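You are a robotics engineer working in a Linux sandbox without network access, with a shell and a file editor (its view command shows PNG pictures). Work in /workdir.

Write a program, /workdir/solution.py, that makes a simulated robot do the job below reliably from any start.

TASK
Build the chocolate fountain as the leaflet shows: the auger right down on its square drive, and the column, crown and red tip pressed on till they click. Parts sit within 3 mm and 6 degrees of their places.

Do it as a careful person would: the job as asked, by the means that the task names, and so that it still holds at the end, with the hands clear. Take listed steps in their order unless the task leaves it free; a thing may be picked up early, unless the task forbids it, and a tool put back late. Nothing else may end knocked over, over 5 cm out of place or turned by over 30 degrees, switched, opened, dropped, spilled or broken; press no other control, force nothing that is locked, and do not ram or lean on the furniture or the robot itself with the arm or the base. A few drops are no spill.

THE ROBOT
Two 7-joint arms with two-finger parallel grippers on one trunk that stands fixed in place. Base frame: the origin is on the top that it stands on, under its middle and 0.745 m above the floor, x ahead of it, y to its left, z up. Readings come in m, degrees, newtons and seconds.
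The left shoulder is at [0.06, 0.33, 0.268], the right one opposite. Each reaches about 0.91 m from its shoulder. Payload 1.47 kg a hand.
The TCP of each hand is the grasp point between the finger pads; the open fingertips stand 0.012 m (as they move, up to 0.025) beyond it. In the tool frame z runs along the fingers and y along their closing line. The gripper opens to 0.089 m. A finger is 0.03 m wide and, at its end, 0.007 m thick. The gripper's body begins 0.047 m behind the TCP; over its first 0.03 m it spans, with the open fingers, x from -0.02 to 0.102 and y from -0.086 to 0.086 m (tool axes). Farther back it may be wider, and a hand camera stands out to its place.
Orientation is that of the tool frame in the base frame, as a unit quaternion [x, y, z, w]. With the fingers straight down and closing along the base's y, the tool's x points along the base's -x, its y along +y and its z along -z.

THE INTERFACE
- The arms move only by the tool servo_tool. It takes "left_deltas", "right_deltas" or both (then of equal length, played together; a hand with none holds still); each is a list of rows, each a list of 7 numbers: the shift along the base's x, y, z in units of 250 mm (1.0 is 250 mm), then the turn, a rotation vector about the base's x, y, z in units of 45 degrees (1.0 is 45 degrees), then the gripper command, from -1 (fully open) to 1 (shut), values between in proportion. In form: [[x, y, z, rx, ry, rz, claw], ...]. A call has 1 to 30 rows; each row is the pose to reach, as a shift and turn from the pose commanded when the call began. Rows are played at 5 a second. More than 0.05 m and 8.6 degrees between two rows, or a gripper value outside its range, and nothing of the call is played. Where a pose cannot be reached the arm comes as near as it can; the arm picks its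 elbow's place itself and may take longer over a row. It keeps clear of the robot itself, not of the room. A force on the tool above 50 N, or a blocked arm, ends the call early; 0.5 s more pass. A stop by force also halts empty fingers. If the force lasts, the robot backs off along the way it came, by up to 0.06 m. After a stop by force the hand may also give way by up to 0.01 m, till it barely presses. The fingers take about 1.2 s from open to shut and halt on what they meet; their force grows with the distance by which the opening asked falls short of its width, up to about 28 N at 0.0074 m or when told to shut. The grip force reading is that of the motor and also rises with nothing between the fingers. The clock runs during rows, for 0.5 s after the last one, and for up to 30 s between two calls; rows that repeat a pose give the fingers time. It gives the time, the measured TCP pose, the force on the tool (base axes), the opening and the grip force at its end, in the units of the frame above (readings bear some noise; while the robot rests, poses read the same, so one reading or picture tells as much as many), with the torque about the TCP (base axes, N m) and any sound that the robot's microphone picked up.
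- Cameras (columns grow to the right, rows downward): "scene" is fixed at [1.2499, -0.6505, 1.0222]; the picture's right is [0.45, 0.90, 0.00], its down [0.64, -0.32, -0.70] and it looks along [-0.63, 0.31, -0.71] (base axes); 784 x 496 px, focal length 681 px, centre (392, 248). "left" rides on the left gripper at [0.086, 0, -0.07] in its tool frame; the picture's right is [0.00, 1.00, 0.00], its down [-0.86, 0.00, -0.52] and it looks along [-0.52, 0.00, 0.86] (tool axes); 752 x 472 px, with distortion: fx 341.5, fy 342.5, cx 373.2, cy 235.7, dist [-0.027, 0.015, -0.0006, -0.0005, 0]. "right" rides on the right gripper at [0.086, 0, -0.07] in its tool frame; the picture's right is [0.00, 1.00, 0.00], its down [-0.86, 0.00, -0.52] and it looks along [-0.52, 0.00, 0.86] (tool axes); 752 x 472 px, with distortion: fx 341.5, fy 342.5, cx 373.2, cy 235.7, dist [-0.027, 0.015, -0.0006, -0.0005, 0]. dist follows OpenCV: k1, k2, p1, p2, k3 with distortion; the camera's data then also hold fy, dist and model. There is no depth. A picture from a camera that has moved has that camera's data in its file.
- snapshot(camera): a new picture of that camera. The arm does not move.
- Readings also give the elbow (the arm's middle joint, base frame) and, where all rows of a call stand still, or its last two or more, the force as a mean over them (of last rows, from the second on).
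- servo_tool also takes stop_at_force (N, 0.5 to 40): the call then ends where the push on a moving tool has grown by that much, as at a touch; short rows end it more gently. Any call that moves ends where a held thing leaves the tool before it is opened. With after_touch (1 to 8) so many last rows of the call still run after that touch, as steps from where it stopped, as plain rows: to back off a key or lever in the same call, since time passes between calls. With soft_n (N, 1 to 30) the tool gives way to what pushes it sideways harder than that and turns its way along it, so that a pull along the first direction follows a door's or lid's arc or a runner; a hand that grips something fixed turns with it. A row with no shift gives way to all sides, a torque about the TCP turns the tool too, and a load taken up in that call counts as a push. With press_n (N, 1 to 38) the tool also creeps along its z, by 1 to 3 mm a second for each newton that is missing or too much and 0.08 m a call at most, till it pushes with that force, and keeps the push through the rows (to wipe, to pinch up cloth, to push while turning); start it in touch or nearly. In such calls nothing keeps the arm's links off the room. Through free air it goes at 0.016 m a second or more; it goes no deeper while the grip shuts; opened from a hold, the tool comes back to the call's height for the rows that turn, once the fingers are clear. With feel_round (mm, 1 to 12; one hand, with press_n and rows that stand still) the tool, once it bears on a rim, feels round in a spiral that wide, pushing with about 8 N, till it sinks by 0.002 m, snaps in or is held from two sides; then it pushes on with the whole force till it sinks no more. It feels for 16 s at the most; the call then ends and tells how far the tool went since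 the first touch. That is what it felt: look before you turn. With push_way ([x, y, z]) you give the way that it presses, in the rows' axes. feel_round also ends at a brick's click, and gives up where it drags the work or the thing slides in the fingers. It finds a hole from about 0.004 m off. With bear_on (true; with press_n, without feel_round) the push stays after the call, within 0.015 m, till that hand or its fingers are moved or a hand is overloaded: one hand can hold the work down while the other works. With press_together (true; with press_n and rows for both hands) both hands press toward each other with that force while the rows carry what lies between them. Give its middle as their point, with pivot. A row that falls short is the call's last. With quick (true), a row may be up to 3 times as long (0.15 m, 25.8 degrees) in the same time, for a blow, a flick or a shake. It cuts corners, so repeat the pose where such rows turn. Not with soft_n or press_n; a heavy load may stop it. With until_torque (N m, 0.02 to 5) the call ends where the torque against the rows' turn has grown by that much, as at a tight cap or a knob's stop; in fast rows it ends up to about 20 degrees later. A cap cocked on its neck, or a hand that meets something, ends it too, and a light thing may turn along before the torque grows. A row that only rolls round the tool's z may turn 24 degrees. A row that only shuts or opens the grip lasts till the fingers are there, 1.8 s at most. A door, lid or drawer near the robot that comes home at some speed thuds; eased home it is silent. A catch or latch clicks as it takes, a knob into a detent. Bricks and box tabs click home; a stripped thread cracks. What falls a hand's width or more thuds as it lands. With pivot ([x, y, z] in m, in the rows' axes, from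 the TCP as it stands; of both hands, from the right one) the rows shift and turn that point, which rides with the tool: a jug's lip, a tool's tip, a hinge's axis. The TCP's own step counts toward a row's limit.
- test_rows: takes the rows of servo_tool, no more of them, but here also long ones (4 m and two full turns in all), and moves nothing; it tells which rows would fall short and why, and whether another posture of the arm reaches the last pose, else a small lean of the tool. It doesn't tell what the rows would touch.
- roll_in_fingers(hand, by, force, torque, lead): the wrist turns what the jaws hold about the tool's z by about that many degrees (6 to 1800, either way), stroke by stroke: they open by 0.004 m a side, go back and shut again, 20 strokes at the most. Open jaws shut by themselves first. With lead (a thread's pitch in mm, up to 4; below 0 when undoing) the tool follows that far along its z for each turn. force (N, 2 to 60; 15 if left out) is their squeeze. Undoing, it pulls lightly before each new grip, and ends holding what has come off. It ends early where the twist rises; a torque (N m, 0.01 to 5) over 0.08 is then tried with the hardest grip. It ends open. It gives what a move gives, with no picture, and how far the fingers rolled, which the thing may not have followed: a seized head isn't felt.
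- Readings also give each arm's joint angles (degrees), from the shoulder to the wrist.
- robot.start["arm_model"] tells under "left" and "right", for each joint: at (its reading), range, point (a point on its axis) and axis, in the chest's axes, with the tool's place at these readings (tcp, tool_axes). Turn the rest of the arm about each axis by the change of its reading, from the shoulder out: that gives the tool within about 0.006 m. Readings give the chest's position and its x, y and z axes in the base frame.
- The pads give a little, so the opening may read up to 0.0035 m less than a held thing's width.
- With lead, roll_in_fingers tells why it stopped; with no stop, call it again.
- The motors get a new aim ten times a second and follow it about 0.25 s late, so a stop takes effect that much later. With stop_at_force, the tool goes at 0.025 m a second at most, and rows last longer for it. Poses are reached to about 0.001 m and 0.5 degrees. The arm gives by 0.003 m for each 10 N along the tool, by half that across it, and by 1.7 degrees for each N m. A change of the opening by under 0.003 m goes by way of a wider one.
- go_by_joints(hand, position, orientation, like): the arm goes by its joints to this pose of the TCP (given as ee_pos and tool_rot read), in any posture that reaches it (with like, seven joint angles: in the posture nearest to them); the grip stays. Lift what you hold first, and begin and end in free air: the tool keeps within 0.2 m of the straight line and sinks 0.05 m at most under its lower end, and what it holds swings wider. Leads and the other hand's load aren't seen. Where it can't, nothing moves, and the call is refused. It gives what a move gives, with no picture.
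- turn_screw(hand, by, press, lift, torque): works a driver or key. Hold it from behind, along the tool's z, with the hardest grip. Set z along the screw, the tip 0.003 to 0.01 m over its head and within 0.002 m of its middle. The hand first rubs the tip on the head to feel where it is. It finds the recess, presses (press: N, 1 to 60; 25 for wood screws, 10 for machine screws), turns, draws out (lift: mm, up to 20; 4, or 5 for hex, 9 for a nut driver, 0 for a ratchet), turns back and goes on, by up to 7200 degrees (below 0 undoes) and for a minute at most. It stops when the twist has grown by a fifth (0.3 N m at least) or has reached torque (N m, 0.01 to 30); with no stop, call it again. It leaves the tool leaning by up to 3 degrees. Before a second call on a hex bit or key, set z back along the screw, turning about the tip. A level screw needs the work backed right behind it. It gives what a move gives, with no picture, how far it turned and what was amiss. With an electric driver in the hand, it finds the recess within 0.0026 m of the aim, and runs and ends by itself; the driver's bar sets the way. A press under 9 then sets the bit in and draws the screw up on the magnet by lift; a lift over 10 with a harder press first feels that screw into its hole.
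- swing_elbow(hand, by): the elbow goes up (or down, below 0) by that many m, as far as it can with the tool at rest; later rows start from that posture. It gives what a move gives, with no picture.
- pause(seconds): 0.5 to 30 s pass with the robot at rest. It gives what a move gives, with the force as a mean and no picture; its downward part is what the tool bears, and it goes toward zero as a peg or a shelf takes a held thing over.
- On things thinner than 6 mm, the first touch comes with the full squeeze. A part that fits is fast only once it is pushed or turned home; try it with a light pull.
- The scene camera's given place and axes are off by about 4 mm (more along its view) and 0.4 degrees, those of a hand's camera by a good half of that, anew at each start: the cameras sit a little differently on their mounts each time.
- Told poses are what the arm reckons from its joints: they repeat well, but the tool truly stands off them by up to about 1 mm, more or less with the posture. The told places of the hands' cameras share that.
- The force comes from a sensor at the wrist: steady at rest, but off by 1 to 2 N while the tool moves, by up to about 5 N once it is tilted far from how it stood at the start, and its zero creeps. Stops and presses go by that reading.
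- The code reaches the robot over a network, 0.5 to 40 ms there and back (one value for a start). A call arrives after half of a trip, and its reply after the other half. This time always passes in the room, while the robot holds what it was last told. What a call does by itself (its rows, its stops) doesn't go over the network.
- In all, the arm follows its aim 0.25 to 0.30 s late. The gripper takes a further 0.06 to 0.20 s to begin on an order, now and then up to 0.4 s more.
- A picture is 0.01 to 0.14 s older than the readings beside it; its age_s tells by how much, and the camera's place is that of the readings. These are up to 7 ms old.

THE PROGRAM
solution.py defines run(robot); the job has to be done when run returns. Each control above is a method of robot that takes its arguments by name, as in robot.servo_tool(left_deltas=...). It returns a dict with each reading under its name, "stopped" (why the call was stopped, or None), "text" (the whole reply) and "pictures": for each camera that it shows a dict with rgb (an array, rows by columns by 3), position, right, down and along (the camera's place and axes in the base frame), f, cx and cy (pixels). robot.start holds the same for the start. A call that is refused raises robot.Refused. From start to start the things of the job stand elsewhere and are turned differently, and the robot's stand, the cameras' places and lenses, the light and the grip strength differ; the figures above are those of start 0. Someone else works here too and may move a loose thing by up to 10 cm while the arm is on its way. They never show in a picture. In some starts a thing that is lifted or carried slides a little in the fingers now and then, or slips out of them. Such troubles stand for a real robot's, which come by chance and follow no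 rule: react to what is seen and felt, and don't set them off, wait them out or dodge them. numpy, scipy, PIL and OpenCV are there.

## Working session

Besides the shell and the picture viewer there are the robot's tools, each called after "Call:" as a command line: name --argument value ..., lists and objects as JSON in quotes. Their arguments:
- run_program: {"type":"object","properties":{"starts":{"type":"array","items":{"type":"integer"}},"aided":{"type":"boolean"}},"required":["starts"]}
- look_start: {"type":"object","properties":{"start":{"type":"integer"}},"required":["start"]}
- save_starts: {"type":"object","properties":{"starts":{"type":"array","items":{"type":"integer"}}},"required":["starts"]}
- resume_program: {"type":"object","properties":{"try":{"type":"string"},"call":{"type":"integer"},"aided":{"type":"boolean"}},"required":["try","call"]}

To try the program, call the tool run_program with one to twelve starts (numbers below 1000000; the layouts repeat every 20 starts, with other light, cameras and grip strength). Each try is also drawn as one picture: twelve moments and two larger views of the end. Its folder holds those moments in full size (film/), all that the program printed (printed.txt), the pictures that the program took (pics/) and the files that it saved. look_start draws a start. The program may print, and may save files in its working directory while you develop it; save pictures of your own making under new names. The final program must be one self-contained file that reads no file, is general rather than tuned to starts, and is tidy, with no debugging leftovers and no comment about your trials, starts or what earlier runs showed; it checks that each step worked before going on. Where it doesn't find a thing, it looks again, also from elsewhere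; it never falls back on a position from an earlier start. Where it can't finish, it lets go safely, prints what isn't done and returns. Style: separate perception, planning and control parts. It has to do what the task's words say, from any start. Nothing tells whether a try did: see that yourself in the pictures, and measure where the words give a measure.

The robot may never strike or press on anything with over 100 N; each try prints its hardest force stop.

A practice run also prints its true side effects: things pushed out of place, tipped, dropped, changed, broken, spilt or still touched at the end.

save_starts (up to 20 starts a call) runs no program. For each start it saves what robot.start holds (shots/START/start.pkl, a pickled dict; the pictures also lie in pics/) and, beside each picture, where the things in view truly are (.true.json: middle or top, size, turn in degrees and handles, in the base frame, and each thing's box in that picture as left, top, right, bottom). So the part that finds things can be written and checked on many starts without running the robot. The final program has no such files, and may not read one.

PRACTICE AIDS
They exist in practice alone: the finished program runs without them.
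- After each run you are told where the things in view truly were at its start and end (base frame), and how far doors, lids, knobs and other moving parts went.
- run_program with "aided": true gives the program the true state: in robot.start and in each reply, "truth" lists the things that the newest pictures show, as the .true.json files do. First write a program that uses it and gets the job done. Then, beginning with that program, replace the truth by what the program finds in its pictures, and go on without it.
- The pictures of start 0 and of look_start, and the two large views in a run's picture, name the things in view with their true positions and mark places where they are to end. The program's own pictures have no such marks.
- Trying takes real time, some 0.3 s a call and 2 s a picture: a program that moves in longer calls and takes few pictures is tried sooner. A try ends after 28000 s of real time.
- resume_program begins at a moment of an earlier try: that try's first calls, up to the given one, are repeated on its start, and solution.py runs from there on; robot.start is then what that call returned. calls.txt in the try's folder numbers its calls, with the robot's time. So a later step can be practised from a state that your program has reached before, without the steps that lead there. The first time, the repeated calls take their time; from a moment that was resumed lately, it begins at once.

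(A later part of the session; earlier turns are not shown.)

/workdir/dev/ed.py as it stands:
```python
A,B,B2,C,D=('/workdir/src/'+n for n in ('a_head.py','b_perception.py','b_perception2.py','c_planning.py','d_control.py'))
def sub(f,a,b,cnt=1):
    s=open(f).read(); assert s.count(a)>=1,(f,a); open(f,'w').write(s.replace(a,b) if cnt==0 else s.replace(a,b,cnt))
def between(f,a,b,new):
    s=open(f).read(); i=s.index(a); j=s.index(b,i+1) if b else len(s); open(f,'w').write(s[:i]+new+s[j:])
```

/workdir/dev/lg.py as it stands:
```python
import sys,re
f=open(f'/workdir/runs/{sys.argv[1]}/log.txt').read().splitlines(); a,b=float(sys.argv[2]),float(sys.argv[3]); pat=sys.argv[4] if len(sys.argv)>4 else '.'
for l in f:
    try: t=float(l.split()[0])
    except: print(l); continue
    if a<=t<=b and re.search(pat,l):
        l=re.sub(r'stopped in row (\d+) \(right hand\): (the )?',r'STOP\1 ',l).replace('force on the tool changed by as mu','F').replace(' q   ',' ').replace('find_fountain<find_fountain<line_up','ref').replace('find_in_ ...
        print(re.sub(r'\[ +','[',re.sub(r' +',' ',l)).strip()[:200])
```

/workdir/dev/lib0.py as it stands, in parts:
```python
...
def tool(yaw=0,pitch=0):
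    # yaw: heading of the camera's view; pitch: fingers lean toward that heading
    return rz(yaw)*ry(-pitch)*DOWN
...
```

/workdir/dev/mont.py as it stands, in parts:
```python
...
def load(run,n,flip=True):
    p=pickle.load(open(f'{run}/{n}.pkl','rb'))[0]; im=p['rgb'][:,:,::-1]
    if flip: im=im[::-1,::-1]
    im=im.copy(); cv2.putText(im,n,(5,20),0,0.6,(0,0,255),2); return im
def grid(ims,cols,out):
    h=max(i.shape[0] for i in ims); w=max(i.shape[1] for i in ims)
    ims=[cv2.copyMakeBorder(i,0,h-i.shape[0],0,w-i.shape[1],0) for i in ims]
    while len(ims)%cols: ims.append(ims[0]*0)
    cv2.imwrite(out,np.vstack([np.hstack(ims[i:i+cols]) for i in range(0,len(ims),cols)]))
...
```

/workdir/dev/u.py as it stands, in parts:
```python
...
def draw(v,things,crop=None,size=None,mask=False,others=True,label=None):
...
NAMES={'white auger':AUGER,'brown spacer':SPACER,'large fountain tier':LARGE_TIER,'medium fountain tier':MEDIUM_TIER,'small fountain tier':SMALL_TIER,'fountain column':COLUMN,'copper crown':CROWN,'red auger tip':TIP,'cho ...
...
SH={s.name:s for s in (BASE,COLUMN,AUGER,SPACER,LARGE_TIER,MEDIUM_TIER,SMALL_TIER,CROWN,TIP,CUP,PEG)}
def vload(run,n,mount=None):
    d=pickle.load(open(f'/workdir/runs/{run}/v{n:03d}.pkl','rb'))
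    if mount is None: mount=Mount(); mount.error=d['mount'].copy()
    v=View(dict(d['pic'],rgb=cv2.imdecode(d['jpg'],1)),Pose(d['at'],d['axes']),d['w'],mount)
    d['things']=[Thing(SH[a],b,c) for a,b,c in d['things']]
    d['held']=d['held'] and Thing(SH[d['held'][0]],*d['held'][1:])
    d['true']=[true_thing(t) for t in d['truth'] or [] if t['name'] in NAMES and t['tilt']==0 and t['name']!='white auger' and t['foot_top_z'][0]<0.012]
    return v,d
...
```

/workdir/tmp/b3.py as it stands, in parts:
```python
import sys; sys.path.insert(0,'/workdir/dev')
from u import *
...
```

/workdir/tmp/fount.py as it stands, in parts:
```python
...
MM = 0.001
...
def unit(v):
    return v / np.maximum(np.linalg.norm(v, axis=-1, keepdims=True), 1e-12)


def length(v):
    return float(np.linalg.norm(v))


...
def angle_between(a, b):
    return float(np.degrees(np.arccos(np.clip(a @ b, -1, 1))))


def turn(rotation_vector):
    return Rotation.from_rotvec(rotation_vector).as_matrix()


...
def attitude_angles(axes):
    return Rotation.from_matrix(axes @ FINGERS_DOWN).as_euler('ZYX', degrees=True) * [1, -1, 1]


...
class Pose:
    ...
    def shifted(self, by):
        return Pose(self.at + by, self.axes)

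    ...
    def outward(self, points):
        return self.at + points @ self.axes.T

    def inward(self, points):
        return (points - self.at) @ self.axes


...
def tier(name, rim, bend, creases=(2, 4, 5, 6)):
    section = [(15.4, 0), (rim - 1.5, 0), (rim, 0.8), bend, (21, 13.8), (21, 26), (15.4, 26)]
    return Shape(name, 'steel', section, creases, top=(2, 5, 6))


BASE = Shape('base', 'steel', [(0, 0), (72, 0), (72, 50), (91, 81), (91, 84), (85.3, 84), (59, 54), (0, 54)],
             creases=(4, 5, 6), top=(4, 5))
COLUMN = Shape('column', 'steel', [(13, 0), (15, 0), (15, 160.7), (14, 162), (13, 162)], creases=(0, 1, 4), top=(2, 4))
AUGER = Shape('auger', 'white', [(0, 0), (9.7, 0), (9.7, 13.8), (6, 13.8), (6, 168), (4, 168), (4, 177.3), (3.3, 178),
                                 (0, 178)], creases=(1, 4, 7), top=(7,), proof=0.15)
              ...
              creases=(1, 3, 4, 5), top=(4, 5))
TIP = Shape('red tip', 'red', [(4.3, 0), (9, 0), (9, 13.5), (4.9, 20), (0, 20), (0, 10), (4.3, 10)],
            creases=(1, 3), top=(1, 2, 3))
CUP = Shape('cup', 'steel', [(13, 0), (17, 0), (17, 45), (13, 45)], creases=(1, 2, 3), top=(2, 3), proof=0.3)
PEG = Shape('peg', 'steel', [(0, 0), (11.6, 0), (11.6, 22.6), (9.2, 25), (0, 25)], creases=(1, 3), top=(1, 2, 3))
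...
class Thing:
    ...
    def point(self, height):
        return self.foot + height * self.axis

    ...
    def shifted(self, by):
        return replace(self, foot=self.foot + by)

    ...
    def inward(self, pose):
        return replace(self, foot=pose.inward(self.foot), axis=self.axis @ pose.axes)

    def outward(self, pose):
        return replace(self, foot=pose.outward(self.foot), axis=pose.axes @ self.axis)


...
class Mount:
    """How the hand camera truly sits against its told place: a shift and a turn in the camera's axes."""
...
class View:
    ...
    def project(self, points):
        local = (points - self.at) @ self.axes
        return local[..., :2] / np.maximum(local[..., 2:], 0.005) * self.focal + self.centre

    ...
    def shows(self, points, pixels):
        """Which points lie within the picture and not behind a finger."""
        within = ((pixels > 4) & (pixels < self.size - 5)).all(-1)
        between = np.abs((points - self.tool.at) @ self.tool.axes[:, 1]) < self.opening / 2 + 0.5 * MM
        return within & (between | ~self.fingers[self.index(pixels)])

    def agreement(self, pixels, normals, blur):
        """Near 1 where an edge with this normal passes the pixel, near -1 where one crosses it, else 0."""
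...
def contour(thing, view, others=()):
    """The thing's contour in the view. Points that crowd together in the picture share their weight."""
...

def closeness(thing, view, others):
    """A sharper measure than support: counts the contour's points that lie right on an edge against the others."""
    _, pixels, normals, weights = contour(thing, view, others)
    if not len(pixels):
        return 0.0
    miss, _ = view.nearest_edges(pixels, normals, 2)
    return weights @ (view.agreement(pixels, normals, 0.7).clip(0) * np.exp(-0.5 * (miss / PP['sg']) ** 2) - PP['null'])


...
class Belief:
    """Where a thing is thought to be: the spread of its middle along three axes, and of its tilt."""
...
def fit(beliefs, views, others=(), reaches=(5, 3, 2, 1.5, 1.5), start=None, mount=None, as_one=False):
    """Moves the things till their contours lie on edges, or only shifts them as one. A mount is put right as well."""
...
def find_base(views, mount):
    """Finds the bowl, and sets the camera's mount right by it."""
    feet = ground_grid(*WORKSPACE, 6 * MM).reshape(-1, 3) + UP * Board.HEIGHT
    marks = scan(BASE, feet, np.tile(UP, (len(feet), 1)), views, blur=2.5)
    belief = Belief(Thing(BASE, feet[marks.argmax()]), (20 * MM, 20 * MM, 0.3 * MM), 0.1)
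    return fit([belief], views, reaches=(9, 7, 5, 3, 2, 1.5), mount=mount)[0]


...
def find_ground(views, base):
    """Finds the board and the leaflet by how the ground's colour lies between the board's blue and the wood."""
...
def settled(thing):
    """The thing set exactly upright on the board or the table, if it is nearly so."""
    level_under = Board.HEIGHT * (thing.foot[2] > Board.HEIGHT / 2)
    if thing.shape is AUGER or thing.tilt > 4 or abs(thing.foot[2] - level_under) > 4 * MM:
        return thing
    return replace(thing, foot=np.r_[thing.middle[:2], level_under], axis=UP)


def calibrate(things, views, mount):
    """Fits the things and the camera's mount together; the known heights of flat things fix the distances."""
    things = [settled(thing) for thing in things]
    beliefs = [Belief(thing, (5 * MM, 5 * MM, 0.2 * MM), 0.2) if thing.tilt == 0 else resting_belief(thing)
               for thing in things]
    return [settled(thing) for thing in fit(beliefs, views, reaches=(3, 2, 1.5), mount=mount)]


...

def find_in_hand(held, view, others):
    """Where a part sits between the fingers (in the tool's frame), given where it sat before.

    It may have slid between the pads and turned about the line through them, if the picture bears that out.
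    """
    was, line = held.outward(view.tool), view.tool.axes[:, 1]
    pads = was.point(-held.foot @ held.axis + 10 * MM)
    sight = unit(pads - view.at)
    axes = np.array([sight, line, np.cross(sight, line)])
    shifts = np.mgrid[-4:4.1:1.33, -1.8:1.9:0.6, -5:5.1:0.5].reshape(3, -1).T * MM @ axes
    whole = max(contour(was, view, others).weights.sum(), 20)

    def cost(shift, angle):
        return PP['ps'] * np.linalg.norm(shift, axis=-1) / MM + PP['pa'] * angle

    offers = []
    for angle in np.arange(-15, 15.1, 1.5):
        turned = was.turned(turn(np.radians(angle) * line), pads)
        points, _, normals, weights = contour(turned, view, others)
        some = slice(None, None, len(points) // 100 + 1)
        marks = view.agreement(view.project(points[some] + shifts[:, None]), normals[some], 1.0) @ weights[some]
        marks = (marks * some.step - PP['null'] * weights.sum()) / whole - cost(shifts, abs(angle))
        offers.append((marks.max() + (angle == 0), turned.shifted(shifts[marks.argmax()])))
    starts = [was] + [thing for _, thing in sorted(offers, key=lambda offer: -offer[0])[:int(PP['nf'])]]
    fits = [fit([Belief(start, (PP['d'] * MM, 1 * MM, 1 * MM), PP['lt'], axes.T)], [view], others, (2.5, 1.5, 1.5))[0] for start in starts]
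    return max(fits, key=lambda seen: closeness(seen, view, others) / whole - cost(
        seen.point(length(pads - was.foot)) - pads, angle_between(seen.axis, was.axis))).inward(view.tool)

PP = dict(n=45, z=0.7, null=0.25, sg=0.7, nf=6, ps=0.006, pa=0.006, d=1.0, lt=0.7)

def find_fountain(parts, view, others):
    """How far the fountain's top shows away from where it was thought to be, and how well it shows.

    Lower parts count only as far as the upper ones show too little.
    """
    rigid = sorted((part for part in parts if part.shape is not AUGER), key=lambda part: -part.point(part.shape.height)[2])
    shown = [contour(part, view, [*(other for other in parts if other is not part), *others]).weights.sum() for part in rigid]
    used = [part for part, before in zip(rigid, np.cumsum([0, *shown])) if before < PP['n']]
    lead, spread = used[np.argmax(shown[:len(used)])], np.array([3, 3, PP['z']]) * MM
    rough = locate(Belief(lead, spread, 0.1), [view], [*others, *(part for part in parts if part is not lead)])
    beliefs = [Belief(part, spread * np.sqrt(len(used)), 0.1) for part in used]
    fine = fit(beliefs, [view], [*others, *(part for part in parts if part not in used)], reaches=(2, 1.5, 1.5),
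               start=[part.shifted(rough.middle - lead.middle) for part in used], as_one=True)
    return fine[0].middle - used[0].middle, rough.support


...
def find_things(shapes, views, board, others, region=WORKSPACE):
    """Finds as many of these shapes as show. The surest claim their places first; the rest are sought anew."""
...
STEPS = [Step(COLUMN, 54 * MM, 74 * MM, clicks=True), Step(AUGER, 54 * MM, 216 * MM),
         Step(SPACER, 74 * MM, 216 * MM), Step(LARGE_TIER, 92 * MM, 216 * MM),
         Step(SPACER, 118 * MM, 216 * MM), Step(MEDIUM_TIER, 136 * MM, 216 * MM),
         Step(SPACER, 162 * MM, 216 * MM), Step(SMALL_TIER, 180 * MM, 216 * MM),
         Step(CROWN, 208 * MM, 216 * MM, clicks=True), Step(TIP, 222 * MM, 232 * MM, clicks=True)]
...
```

```bash
cd /workdir && export OMP_NUM_THREADS=1; cat > tmp/e4.py <<'E'
import sys; sys.path.insert(0,'/workdir/dev')
from ed import *
sub(A,"(91, 81), (91, 84), (85.3, 84), (59, 54), (0, 54)]","(91, 80), (91.1, 83), (85.1, 83), (59, 53.7), (0, 53.7)]")
sub(A,"[(13, 0), (15, 0), (15, 160.7), (14, 162), (13, 162)]","[(13.2, 0), (15, 0), (15, 160.3), (13.9, 162), (13.4, 162)]")
sub(A,"(4, 177.3), (3.3, 178)","(4, 177), (3.1, 178)")
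sub(A,"(rim - 1.5, 0), (rim, 0.8)","(rim - 1.5, 0), (rim + 0.1, 0.5)")
E
python3 tmp/e4.py; for p in "n=45" "n=100"; do echo $p; python3 tmp/b3.py all 9 $p | grep mean | sed 's/  */ /g; s/\[relx.*tilt\]//'; done; ls tmp | head -80; ls data | wc -l
```

```text
n=45
column 16  mean [ 1.07 0.18 0.36 -0.17 0.29 0.27] std [1.16 0.45 0.5 0.44 0.27 0.51] dt 0.27
auger 12  mean [ 0.97 0.09 -0.39 0.03 -0.14 0.31] std [0.91 0.35 1.81 0.53 0.11 0.42] dt 0.27
spacer 74  mean [ 0.52 0.08 -0.44 -0.35 -0.09 -0.09] std [1.48 0.48 0.9 0.58 0.42 1.35] dt 0.26
large tier 11  mean [ 0.68 -0.03 0.58 -0.45 -0.36 0.21] std [0.45 0.25 0.69 0.36 0.24 0.67] dt 0.33
medium tier 10  mean [ 0.88 0.23 0.4 -0.25 -0.12 0.27] std [0.56 0.42 0.63 0.41 0.4 0.5 ] dt 0.32
small tier 8  mean [ 1.77 0.04 1.58 -0.25 0.36 0.11] std [0.79 0.38 0.54 0.37 0.47 0.26] dt 0.33
crown 8  mean [-0.79 0.29 -0.59 0.41 -0.44 0. ] std [1.41 0.74 0.86 0.35 0.38 0.74] dt 0.34
red tip 21  mean [ 0.88 -0.02 -0.19 0.24 0.2 0.22] std [1.06 0.66 0.86 0.63 0.32 0.69] dt 0.25
n=100
column 16  mean [ 1.07 0.18 0.36 -0.17 0.29 0.27] std [1.16 0.45 0.5 0.44 0.27 0.51] dt 0.30
auger 12  mean [ 0.97 0.09 -0.39 0.03 -0.14 0.31] std [0.91 0.35 1.81 0.53 0.11 0.42] dt 0.29
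spacer 74  mean [ 1. 0.1 -0.44 -0.35 0.01 -0.09] std [1.74 0.53 0.9 0.58 0.41 1.35] dt 0.29
large tier 11  mean [ 0.67 -0.01 0.58 -0.45 -0.22 0.21] std [0.47 0.25 0.69 0.36 0.43 0.67] dt 0.36
medium tier 10  mean [ 1.13 0.23 0.4 -0.25 0.07 0.27] std [0.67 0.42 0.63 0.41 0.44 0.5 ] dt 0.36
small tier 8  mean [ 1.88 0.07 1.58 -0.25 -0.25 0.11] std [0.78 0.37 0.54 0.37 0.41 0.26] dt 0.35
crown 8  mean [-0.79 0.29 -0.59 0.41 -0.44 0. ] std [1.41 0.74 0.86 0.35 0.38 0.74] dt 0.36
red tip 21  mean [ 0.63 0.09 -0.19 0.24 -0.17 0.22] std [1.14 0.59 0.86 0.63 0.44 0.69] dt 0.27
a.png
b.png
b1.py
b2.py
b3.py
b4.pkl
b4.py
b5.py
cam.py
cand0.pkl
cand1.pkl
collect.py
e1.py
e2.py
e3.py
e4.py
fount.py
g.py
g1.py
g2.py
ik.py
list.py
list2.py
m.png
m0.png
m1.py
m12.png
m16.png
m2.py
m20.py
m3.py
m4.png
m8.png
o0
o1
p1.py
p2.py
p3.py
q.py
r1.py
s1.py
s2.py
s3.py
t1.py
t10.py
t2.py
t3.py
t4.py
t5.py
t6.py
t7.py
t8.py
t9.py
v.py
17
```

```bash
cd /workdir && export OMP_NUM_THREADS=1; cat > tmp/e5.py <<'E'
import sys; sys.path.insert(0,'/workdir/dev')
from ed import *
sub(A,"(rim + 0.1, 0.5)","(rim, 0.8)")
between(B2,"def find_in_hand(","def find_fountain(",'''def find_in_hand(held, view, others):
    """Where a part sits between the fingers (in the tool's frame), given where it sat before.

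    It counts as slid between the pads, or turned about the line through them, only if it shows clearly better so.
    """
    was, line, grip_height = held.outward(view.tool), view.tool.axes[:, 1], 10 * MM - held.foot @ held.axis
    pads, whole = was.point(grip_height), max(contour(was, view, others).weights.sum(), 20)
    sight = unit(pads - view.at)
    axes = np.array([sight, line, np.cross(sight, line)]).T
    shifts = np.mgrid[-4:4.1:1.33, -1.8:1.9:0.6, -5:5.1:0.5].reshape(3, -1).T * MM @ axes.T

    def unlikelihood(shift, angle):
        return 0.006 * (np.linalg.norm(shift, axis=-1) / MM + angle)

    def mark(seen):
        moved = unlikelihood(seen.point(grip_height) - pads, angle_between(seen.axis, was.axis))
        return closeness(seen, view, others) / whole - moved

    offers = []
    for angle in np.arange(-15, 15.1, 1.5):
        turned = was.turned(turn(np.radians(angle) * line), pads)
        points, _, normals, weights = contour(turned, view, others)
        some = slice(None, None, len(points) // 100 + 1)
        marks = (view.agreement(view.project(points[some] + shifts[:, None]), normals[some], 1.0) - CHANCE) @ weights[some]
        marks = marks * some.step / whole - unlikelihood(shifts, abs(angle))
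        offers.append((marks.max() + (angle == 0), turned.shifted(shifts[marks.argmax()])))
    starts = [thing for _, thing in sorted(offers, key=lambda offer: -offer[0])[:6]]
    slid = max((fit([Belief(start, (1 * MM,) * 3, 0.7)], [view], others, (2.5, 1.5, 1.5))[0] for start in starts), key=mark)
    as_it_was = Belief(was, (PP['x'] * MM, 1 * MM, PP['h'] * MM), PP['t'], np.array([np.cross(was.axis, line), line, was.axis]).T)
    same = max((fit([as_it_was], [view], others, (2.5, 1.5, 1.5), [start])[0] for start in (was, starts[0])), key=mark)
    return (slid if mark(slid) > mark(same) + PP['b'] else same).inward(view.tool)

PP = dict(x=1.0, h=0.35, t=0.4, b=0.03)

''')
sub(B2,"PP['n']","45"); sub(B2,"PP['z']","0.7")
sub(B,"PP['sg']","0.7"); sub(B,"PP['null']","CHANCE")
sub(B,"def closeness(","CHANCE = 0.25\n\n\ndef closeness(")
E
python3 tmp/e5.py; for p in "b=0.03" "b=0.06 h=0.2 x=0.7"; do echo $p; python3 tmp/b3.py all 1.7 $p | sed 's/  */ /g; s/\[relx.*tilt\]//'; done
```

```text
b=0.03
column 16  mean [ 1.19 0.2 0.36 -0.19 0.29 0.22] std [1.39 0.44 0.5 0.4 0.27 0.49] dt 0.35
48 8 F p34 pri [2.3 2.4] t-0.3 | e [ 2.7 -0.7] t -2.1 tt1 s0.62 | B -1.8 rel [4.5 1.1]
48 14 p32 pri [ 3.2 -0.8] t-0.3 | e [ 2.8 -0.6] t -0.1 tt0 s0.57 | B -1.6 rel [4.4 0.2]
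auger 12  mean [ 0.86 0.09 -0.5 0.08 -0.14 0.2 ] std [0.76 0.35 1.78 0.43 0.11 0.39] dt 0.34
spacer 74  mean [ 0.48 0.07 -0.51 -0.34 -0.09 -0.15] std [1.49 0.48 0.82 0.59 0.42 1.34] dt 0.34
42 54 p46 pri [ 3.1 -3.8] t 0.1 | e [ 3.9 -0.2] t-10.1 tt12 s0.59 | B -0.9 rel [4.8 1.1]
42 56 p46 pri [ 4.2 -4. ] t-0.1 | e [ 3.8 -4.1] t -1.2 tt12 s0.63 | B -0.5 rel [4.3 1.2]
42 58 p45 pri [ 6.3 -5.1] t-0.1 | e [ 9.9 -0.1] t-13.7 tt13 s0.56 | B -0.4 rel [10.3 -1.4]
42 74 p44 pri [ 0.4 -2.3] t-0.1 | e [-1.4 -0.2] t -5.2 tt5 s0.77 | B 1.3 rel [-2.7 1. ]
53 34 F p41 pri [0.8 0.3] t 0.3 | e [-0.4 0.2] t 0.3 tt0 s0.72 | B 1.1 rel [-1.5 -0.4]
large tier 11  mean [ 0.23 0.03 0.13 -0.32 -0.36 0.05] std [0.41 0.31 0.71 0.36 0.24 0.55] dt 0.42
medium tier 10  mean [ 0.23 0.2 -0.25 -0.12 -0.12 0.1 ] std [0.54 0.43 0.64 0.4 0.4 0.38] dt 0.42
small tier 8  mean [ 0.77 0.01 0.58 -0.1 0.36 0.04] std [0.65 0.36 0.34 0.37 0.47 0.27] dt 0.44
crown 8  mean [-0.51 0.28 -0.52 0.38 -0.23 -0.07] std [1.27 0.75 0.75 0.4 0.39 0.71] dt 0.44
46 75 F p0 pri [1.2 0.2] t 0.1 | e [0.9 0.1] t 0.3 tt0 s0.59 | B -0.7 rel [1.6 0.8]
51 51 F p0 pri [0.8 1.5] t 0.1 | e [0. 0.8] t -4.4 tt5 s0.62 | B -1.1 rel [ 1.2 -0.5]
red tip 21  mean [ 0.91 -0.01 -0.24 0.17 0.2 -0.07] std [0.88 0.61 0.49 0.7 0.32 0.68] dt 0.33
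45 46 F p29 pri [ 2.8 -0.3] t-0.0 | e [ 2.8 -0.4] t -0.0 tt2 s0.61 | B 0.2 rel [ 2.6 -0. ]
46 82 p-8 pri [ 1.6 -0.5] t 8.4 | e [ 2.2 -0.4] t 8.5 tt8 s0.48 | B -0.5 rel [2.7 0.2]
b=0.06 h=0.2 x=0.7
column 16  mean [ 1.19 0.2 0.33 -0.19 0.29 0.23] std [1.46 0.44 0.47 0.42 0.27 0.49] dt 0.31
48 8 F p34 pri [2.3 2.4] t-0.3 | e [ 2.7 -0.7] t -2.1 tt1 s0.62 | B -1.8 rel [4.5 1.1]
48 14 p32 pri [ 3.2 -0.8] t-0.3 | e [ 3.2 -0.7] t -0.2 tt0 s0.56 | B -1.6 rel [4.8 0.3]
auger 12  mean [ 0.93 0.08 -0.43 0.25 -0.14 0.11] std [0.82 0.35 1.78 0.75 0.11 0.32] dt 0.31
spacer 74  mean [ 0.45 0.07 -0.49 -0.41 -0.09 -0.32] std [1.18 0.44 0.78 0.81 0.42 2.02] dt 0.30
42 54 p46 pri [ 3.1 -3.8] t 0.1 | e [ 3.9 -0.2] t-10.1 tt12 s0.59 | B -0.9 rel [4.8 1.1]
42 56 p46 pri [ 4.2 -4. ] t-0.1 | e [ 3.8 -4.2] t -0.7 tt12 s0.59 | B -0.5 rel [ 4.3 -0.2]
42 58 p45 pri [ 6.3 -5.1] t-0.1 | e [ 5.9 -5.2] t 0.1 tt13 s0.58 | B -0.4 rel [ 6.3 -0. ]
42 74 p44 pri [ 0.4 -2.3] t-0.1 | e [-1.4 -0.2] t -5.2 tt5 s0.77 | B 1.3 rel [-2.7 1. ]
large tier 11  mean [ 0.21 0.03 0.11 -0.31 -0.36 0.04] std [0.42 0.31 0.67 0.36 0.24 0.55] dt 0.38
medium tier 10  mean [ 0.23 0.2 -0.25 -0.11 -0.12 0.1 ] std [0.57 0.41 0.6 0.38 0.4 0.38] dt 0.38
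small tier 8  mean [ 0.77 0.01 0.58 -0.13 0.36 0.05] std [0.65 0.36 0.33 0.4 0.47 0.28] dt 0.39
crown 8  mean [-0.35 0.28 -0.37 0.29 -0.23 -0.14] std [1.09 0.74 0.66 0.36 0.39 0.72] dt 0.37
46 75 F p0 pri [1.2 0.2] t 0.1 | e [0.9 0.1] t 0.3 tt0 s0.59 | B -0.7 rel [1.6 0.8]
51 51 F p0 pri [0.8 1.5] t 0.1 | e [0. 0.8] t -4.4 tt5 s0.62 | B -1.1 rel [ 1.2 -0.5]
red tip 21  mean [ 1.01 0.01 -0.17 0.03 0.2 -0.14] std [0.81 0.6 0.47 0.6 0.32 0.67] dt 0.28
46 82 p-8 pri [ 1.6 -0.5] t 8.4 | e [ 2.2 -0.5] t 8.5 tt8 s0.48 | B -0.5 rel [2.7 0.2]
46 100 F p0 pri [ 1.1 -0.1] t 0.0 | e [ 1.4 -0.1] t 0.1 tt0 s0.54 | B 2.1 rel [-0.8 0.9]
```

```bash
cd /workdir && export OMP_NUM_THREADS=1; python3 - <<'E'
import sys; sys.path.insert(0,'/workdir/dev')
from ed import *
sub(B2,"(PP['x'] * MM, 1 * MM, PP['h'] * MM), PP['t']","(1 * MM, 1 * MM, 0.35 * MM), 0.4")
sub(B2,"PP['b']","0.03"); sub(B2,"PP = dict(x=1.0, h=0.35, t=0.4, b=0.03)\n\n","\n")
E
cat > tmp/s4.py <<'E'
import sys; sys.path.insert(0,'/workdir/dev')
from u import *
C=[c for c in pickle.load(open('/workdir/data/bench.pkl','rb')) if c['first'] and c['shape']=='red tip']
ims=[]
for c in C[:8]:
    v,d=vload(c['run'],c['n']); r=find_in_hand(d['held'],v,d['things']).outward(v.tool)
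    ims.append(draw(v,[r],crop=r,size=400,label='%s p%d'%(c['run'],attitude_angles(v.tool.axes)[1])))
grid(ims,4,'/workdir/tmp/a.png')
E
python3 tmp/s4.py
```

```text
(no output)
```

View /workdir/tmp/a.png

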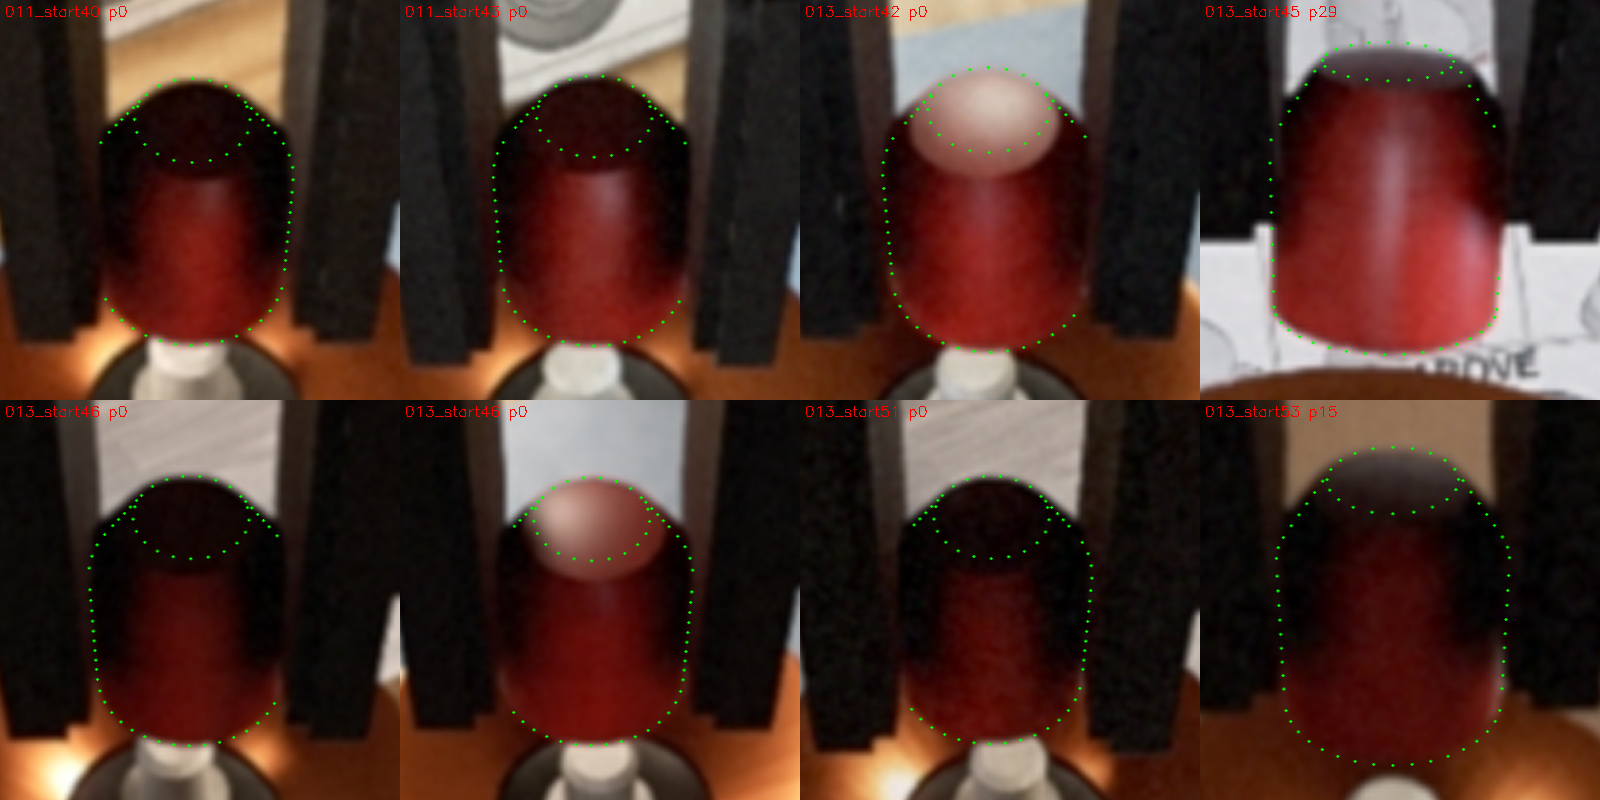

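```bash
cd /workdir && export OMP_NUM_THREADS=1; python3 - <<'E'
import sys; sys.path.insert(0,'/workdir/dev')
from ed import *
sub(A,"(9, 13.5), (4.9, 20), (0, 20)","(9, 14), (6, 18.8), (0, 20)")
sub(B,"self.opening / 2 + 0.5 * MM","self.opening / 2 + 1.5 * MM")
E
python3 tmp/b3.py 'red tip' all | sed 's/  */ /g' | grep -E "mean| F "
cat > tmp/sv.py <<'E'
import sys; sys.path.insert(0,'/workdir/dev')
from u import *
from multiprocessing import Pool
import os
def one(run):
    m=Mount(); VD=[vload(run,n,m) for n in range(1,6)]; views=[v for v,d in VD]; t0=time.time()
    T={}
    for v,d in VD:
        for t in d['truth']: T[(t['name'],round(t['centre'][0],2),round(t['centre'][1],2))]=t
    base=settled(find_base(views,m)); board,leaf=find_ground(views,base)
    want=[s.shape for s in STEPS if s.shape is not AUGER]+[CUP,PEG]
    found=find_things(want,views,board,[base]); base,*found=calibrate([base,*found],views,m)
    out=[]; errs=[]
    for t in [base,*found]:
        tr=[x for x in T.values() if NAMES.get(x['name']) is t.shape]
        if t.shape in want: want.remove(t.shape)
        if tr:
            e=min(((t.middle-x['centre'])*1e3 for x in tr),key=length); errs.append((t.shape.name,*e,t.support))
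            if length(e)>3: out.append('%s %s s%.2f'%(t.shape.name,e,t.support))
        else: errs.append((t.shape.name,0,0,0,t.support))
    return run,[s.name for s in want],out,errs,time.time()-t0
runs=sorted(os.path.basename(r) for r in glob.glob('/workdir/runs/01[1-9]_start*') if '012' not in r) if len(sys.argv)<2 else sys.argv[1:]
with Pool(2) as p: R=p.map(one,runs)
for r in R:
    if r[1] or r[2]: print(r[0],'missing',r[1],r[2])
for s in SH:
    E=np.array([e[1:] for r in R for e in r[3] if e[0]==s])
    if len(E): print(s,len(E),'rms',np.sqrt((E[:,:3]**2).mean(0)),'sup min %.2f med %.2f'%(E[:,3].min(),np.median(E[:,3])))
print(np.mean([r[4] for r in R]))
E
python3 tmp/sv.py
```

```text
red tip 21 [relx rely dx ez bz tilt] mean [ 0.87 0.08 -0.5 0.32 0.21 0.08] std [0.98 0.57 1.05 0.64 0.32 0.48] dt 0.26
40 48 F p0 pri [1.4 0.5] t-0.2 | e [1.1 0.5] t -0.1 tt1 s0.49 | B 0.6 rel [0.6 0.2]
43 97 F p0 pri [0.5 0. ] t-0.1 | e [0.4 0.1] t -0.0 tt0 s0.59 | B -0.4 rel [0.8 0.3]
42 113 F p0 pri [2. 0.2] t 0.1 | e [2.2 0.4] t 0.2 tt1 s0.57 | B 1.5 rel [ 0.7 -0.2]
45 46 F p29 pri [ 2.8 -0.3] t-0.0 | e [1. 0.6] t 2.5 tt2 s0.65 | B 0.2 rel [ 0.9 -0.1]
46 79 F p0 pri [ 1.1 -0.4] t 0.3 | e [ 1.3 -0.2] t 0.5 tt1 s0.54 | B 0.2 rel [ 1.1 -0.1]
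46 100 F p0 pri [ 1.1 -0.1] t 0.0 | e [1.3 0.2] t 0.2 tt0 s0.64 | B 2.1 rel [-0.9 0.8]
51 55 F p0 pri [-0.3 0.9] t-0.2 | e [0.3 1. ] t -0.1 tt1 s0.47 | B -0.9 rel [1.2 0.1]
53 46 F p15 pri [0.1 0.6] t 0.2 | e [-0.5 0.6] t 0.3 tt0 s0.39 | B -1.6 rel [ 1.2 -1.3]
57 78 F p15 pri [2. 0.2] t 0.3 | e [-0.9 1.7] t 1.4 tt2 s0.54 | B 0.8 rel [-1.7 0.4]
013_start1000 missing [] ['crown [-0.16 -3.12  0.  ] s0.85', 'spacer [-0.43 -3.21  0.  ] s0.79', 'red tip [-0.13 -3.27  0.  ] s0.69']
base 16 rms [1.09 1.11 0.5 ] sup min 0.71 med 0.76
column 16 rms [1.22 1.06 0.  ] sup min 0.55 med 0.71
spacer 48 rms [1.18 1.11 0.32] sup min 0.61 med 0.77
large tier 16 rms [1.15 1.06 0.  ] sup min 0.62 med 0.67
medium tier 16 rms [1.1  1.11 0.09] sup min 0.60 med 0.66
small tier 16 rms [1.15 1.07 0.62] sup min 0.59 med 0.63
crown 16 rms [1.17 1.27 0.58] sup min 0.70 med 0.79
red tip 16 rms [1.14 1.21 0.  ] sup min 0.61 med 0.70
cup 16 rms [0. 0. 0.] sup min 0.44 med 0.51
peg 16 rms [0. 0. 0.] sup min 0.49 med 0.56
14.926174819469452
```

```bash
cd /workdir && export OMP_NUM_THREADS=1; grep -n "SETBACK" runs/013_start57/log.txt | cut -c1-120; python3 dev/lg.py 013_start57 425 466 | tail -22
```

```text
215:269.5 #140 SETBACK the spacer does not go on
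338:456.1 #229 SETBACK something stands where the spacer was to be set down
347:463.8 #235 SETBACK the spacer is not in the fingers
443.6 #222 LOOK 51 sight<take
443.6 #222 locate sight<take spacer@[845.6 -0.4 -0.4] t0.1 s0.41 err[0.6 -1.4 -0.4] tt0 moved [0. -0.1 -0.4] 0.1deg
445.1 #223 set_opening<take [837.6 -11.8 38.1] [-122.9 -46.6 2. ] F [-0.1 -0.3 0.2] w40.0
446.4 #224 move<come_out<take [837.5 -11.6 97.1] [-122.9 -46.6 2. ] F [0.3 -0.3 -0.7] w39.6 foot[846.1 -0.6 59. ]
450.1 #225 travel<hover<set_down [717.7 -93.5 87.7] [150.1 -46.7 -0.1] F [-0.4 0.3 0.1] w39.6 q [-100, -83, 104, 90, 55, 34, 38] foot[729.9 -100.4 49.6]
452.6 #226 raise_elbow<travel<hover [718.3 -92.7 87.9] [150.1 -46.3 -0.1] F [-0.4 -0.1 -0.4] w39.6 q [-142, -43, 167, 89, -58, 36, 105] foot[730.3 -99.5 49.7]
452.6 #226 HOVER set_down k 0 merit 3.66 slack 21.0
452.6 #227 LOOK 52 set_down
452.6 #227 locate inhand<set_down spacer@[731.5 -101.2 48.3] t3.3 s0.76 err[-0.1 -0. -1.7] tt0 moved [1.6 -1.4 -1.4] 3.2deg
454.1 #228 move<set_down [720.1 -94.6 82.5] [147.8 -34.5 -3.4] F [-0.7 0.1 -0.1] w39.6 foot[728.2 -99.2 55. ]
456.1 #229 feel<set_down [719.7 -94.8 54.6] [147.8 -33.9 -3.4] F [-0.5 -0.1 0. ] w39.2 foot[727.6 -99.2 27. ] STOP6 Fc
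456.1 #229 SETBACK something stands where the spacer was to be set down
457.2 #230 move<come_out [719.8 -94.6 88.4] [147.8 -34. -3.4] F [-0.6 -0.2 -0.6] w39.2 foot[727.7 -99. 60.9]
458.9 #231 travel<hover<set_down [721.9 -91.7 83.1] [133.2 -34.3 -3.4] F [-0.1 0.4 -0.2] w39.2 q [-132, -51, 151, 79, -15, 42, 87] foot[728.5 -98.1 55.6]
458.9 #231 HOVER set_down k 0 merit 3.56 slack 5.5
458.9 #232 LOOK 53 set_down
458.9 #232 locate inhand<set_down spacer@[728. -96.2 43.4] t18.0 s0.77 err[0. -0.1 1. ] tt9 moved [-0.1 1.5 -12.4] 4.2deg
460.0 #233 move<set_down [720.6 -92.4 82.2] [133.2 -34.3 -3.3] F [-0.2 0. -0.3] w39.2 foot[727.4 -98.9 56.1]
462.1 #234 feel<set_down [722.6 -92.2 56.3] [132.7 -34.2 -4.2] F [-0.1 -0.9 3.4] w0.0 foot[729.7 -98.4 30.2] STOP6 Fc
463.8 #235 set_opening<check_grip<set_down [722.1 -91.9 55.7] [133. -34.1 -3.9] F [-0.2 0.1 0. ] w52.0
463.8 #235 SETBACK the spacer is not in the fingers
465.0 #236 move<come_out [721.9 -91.5 81.2] [132.9 -34.1 -4. ] F [-0.2 0.1 0. ] w52.0
```

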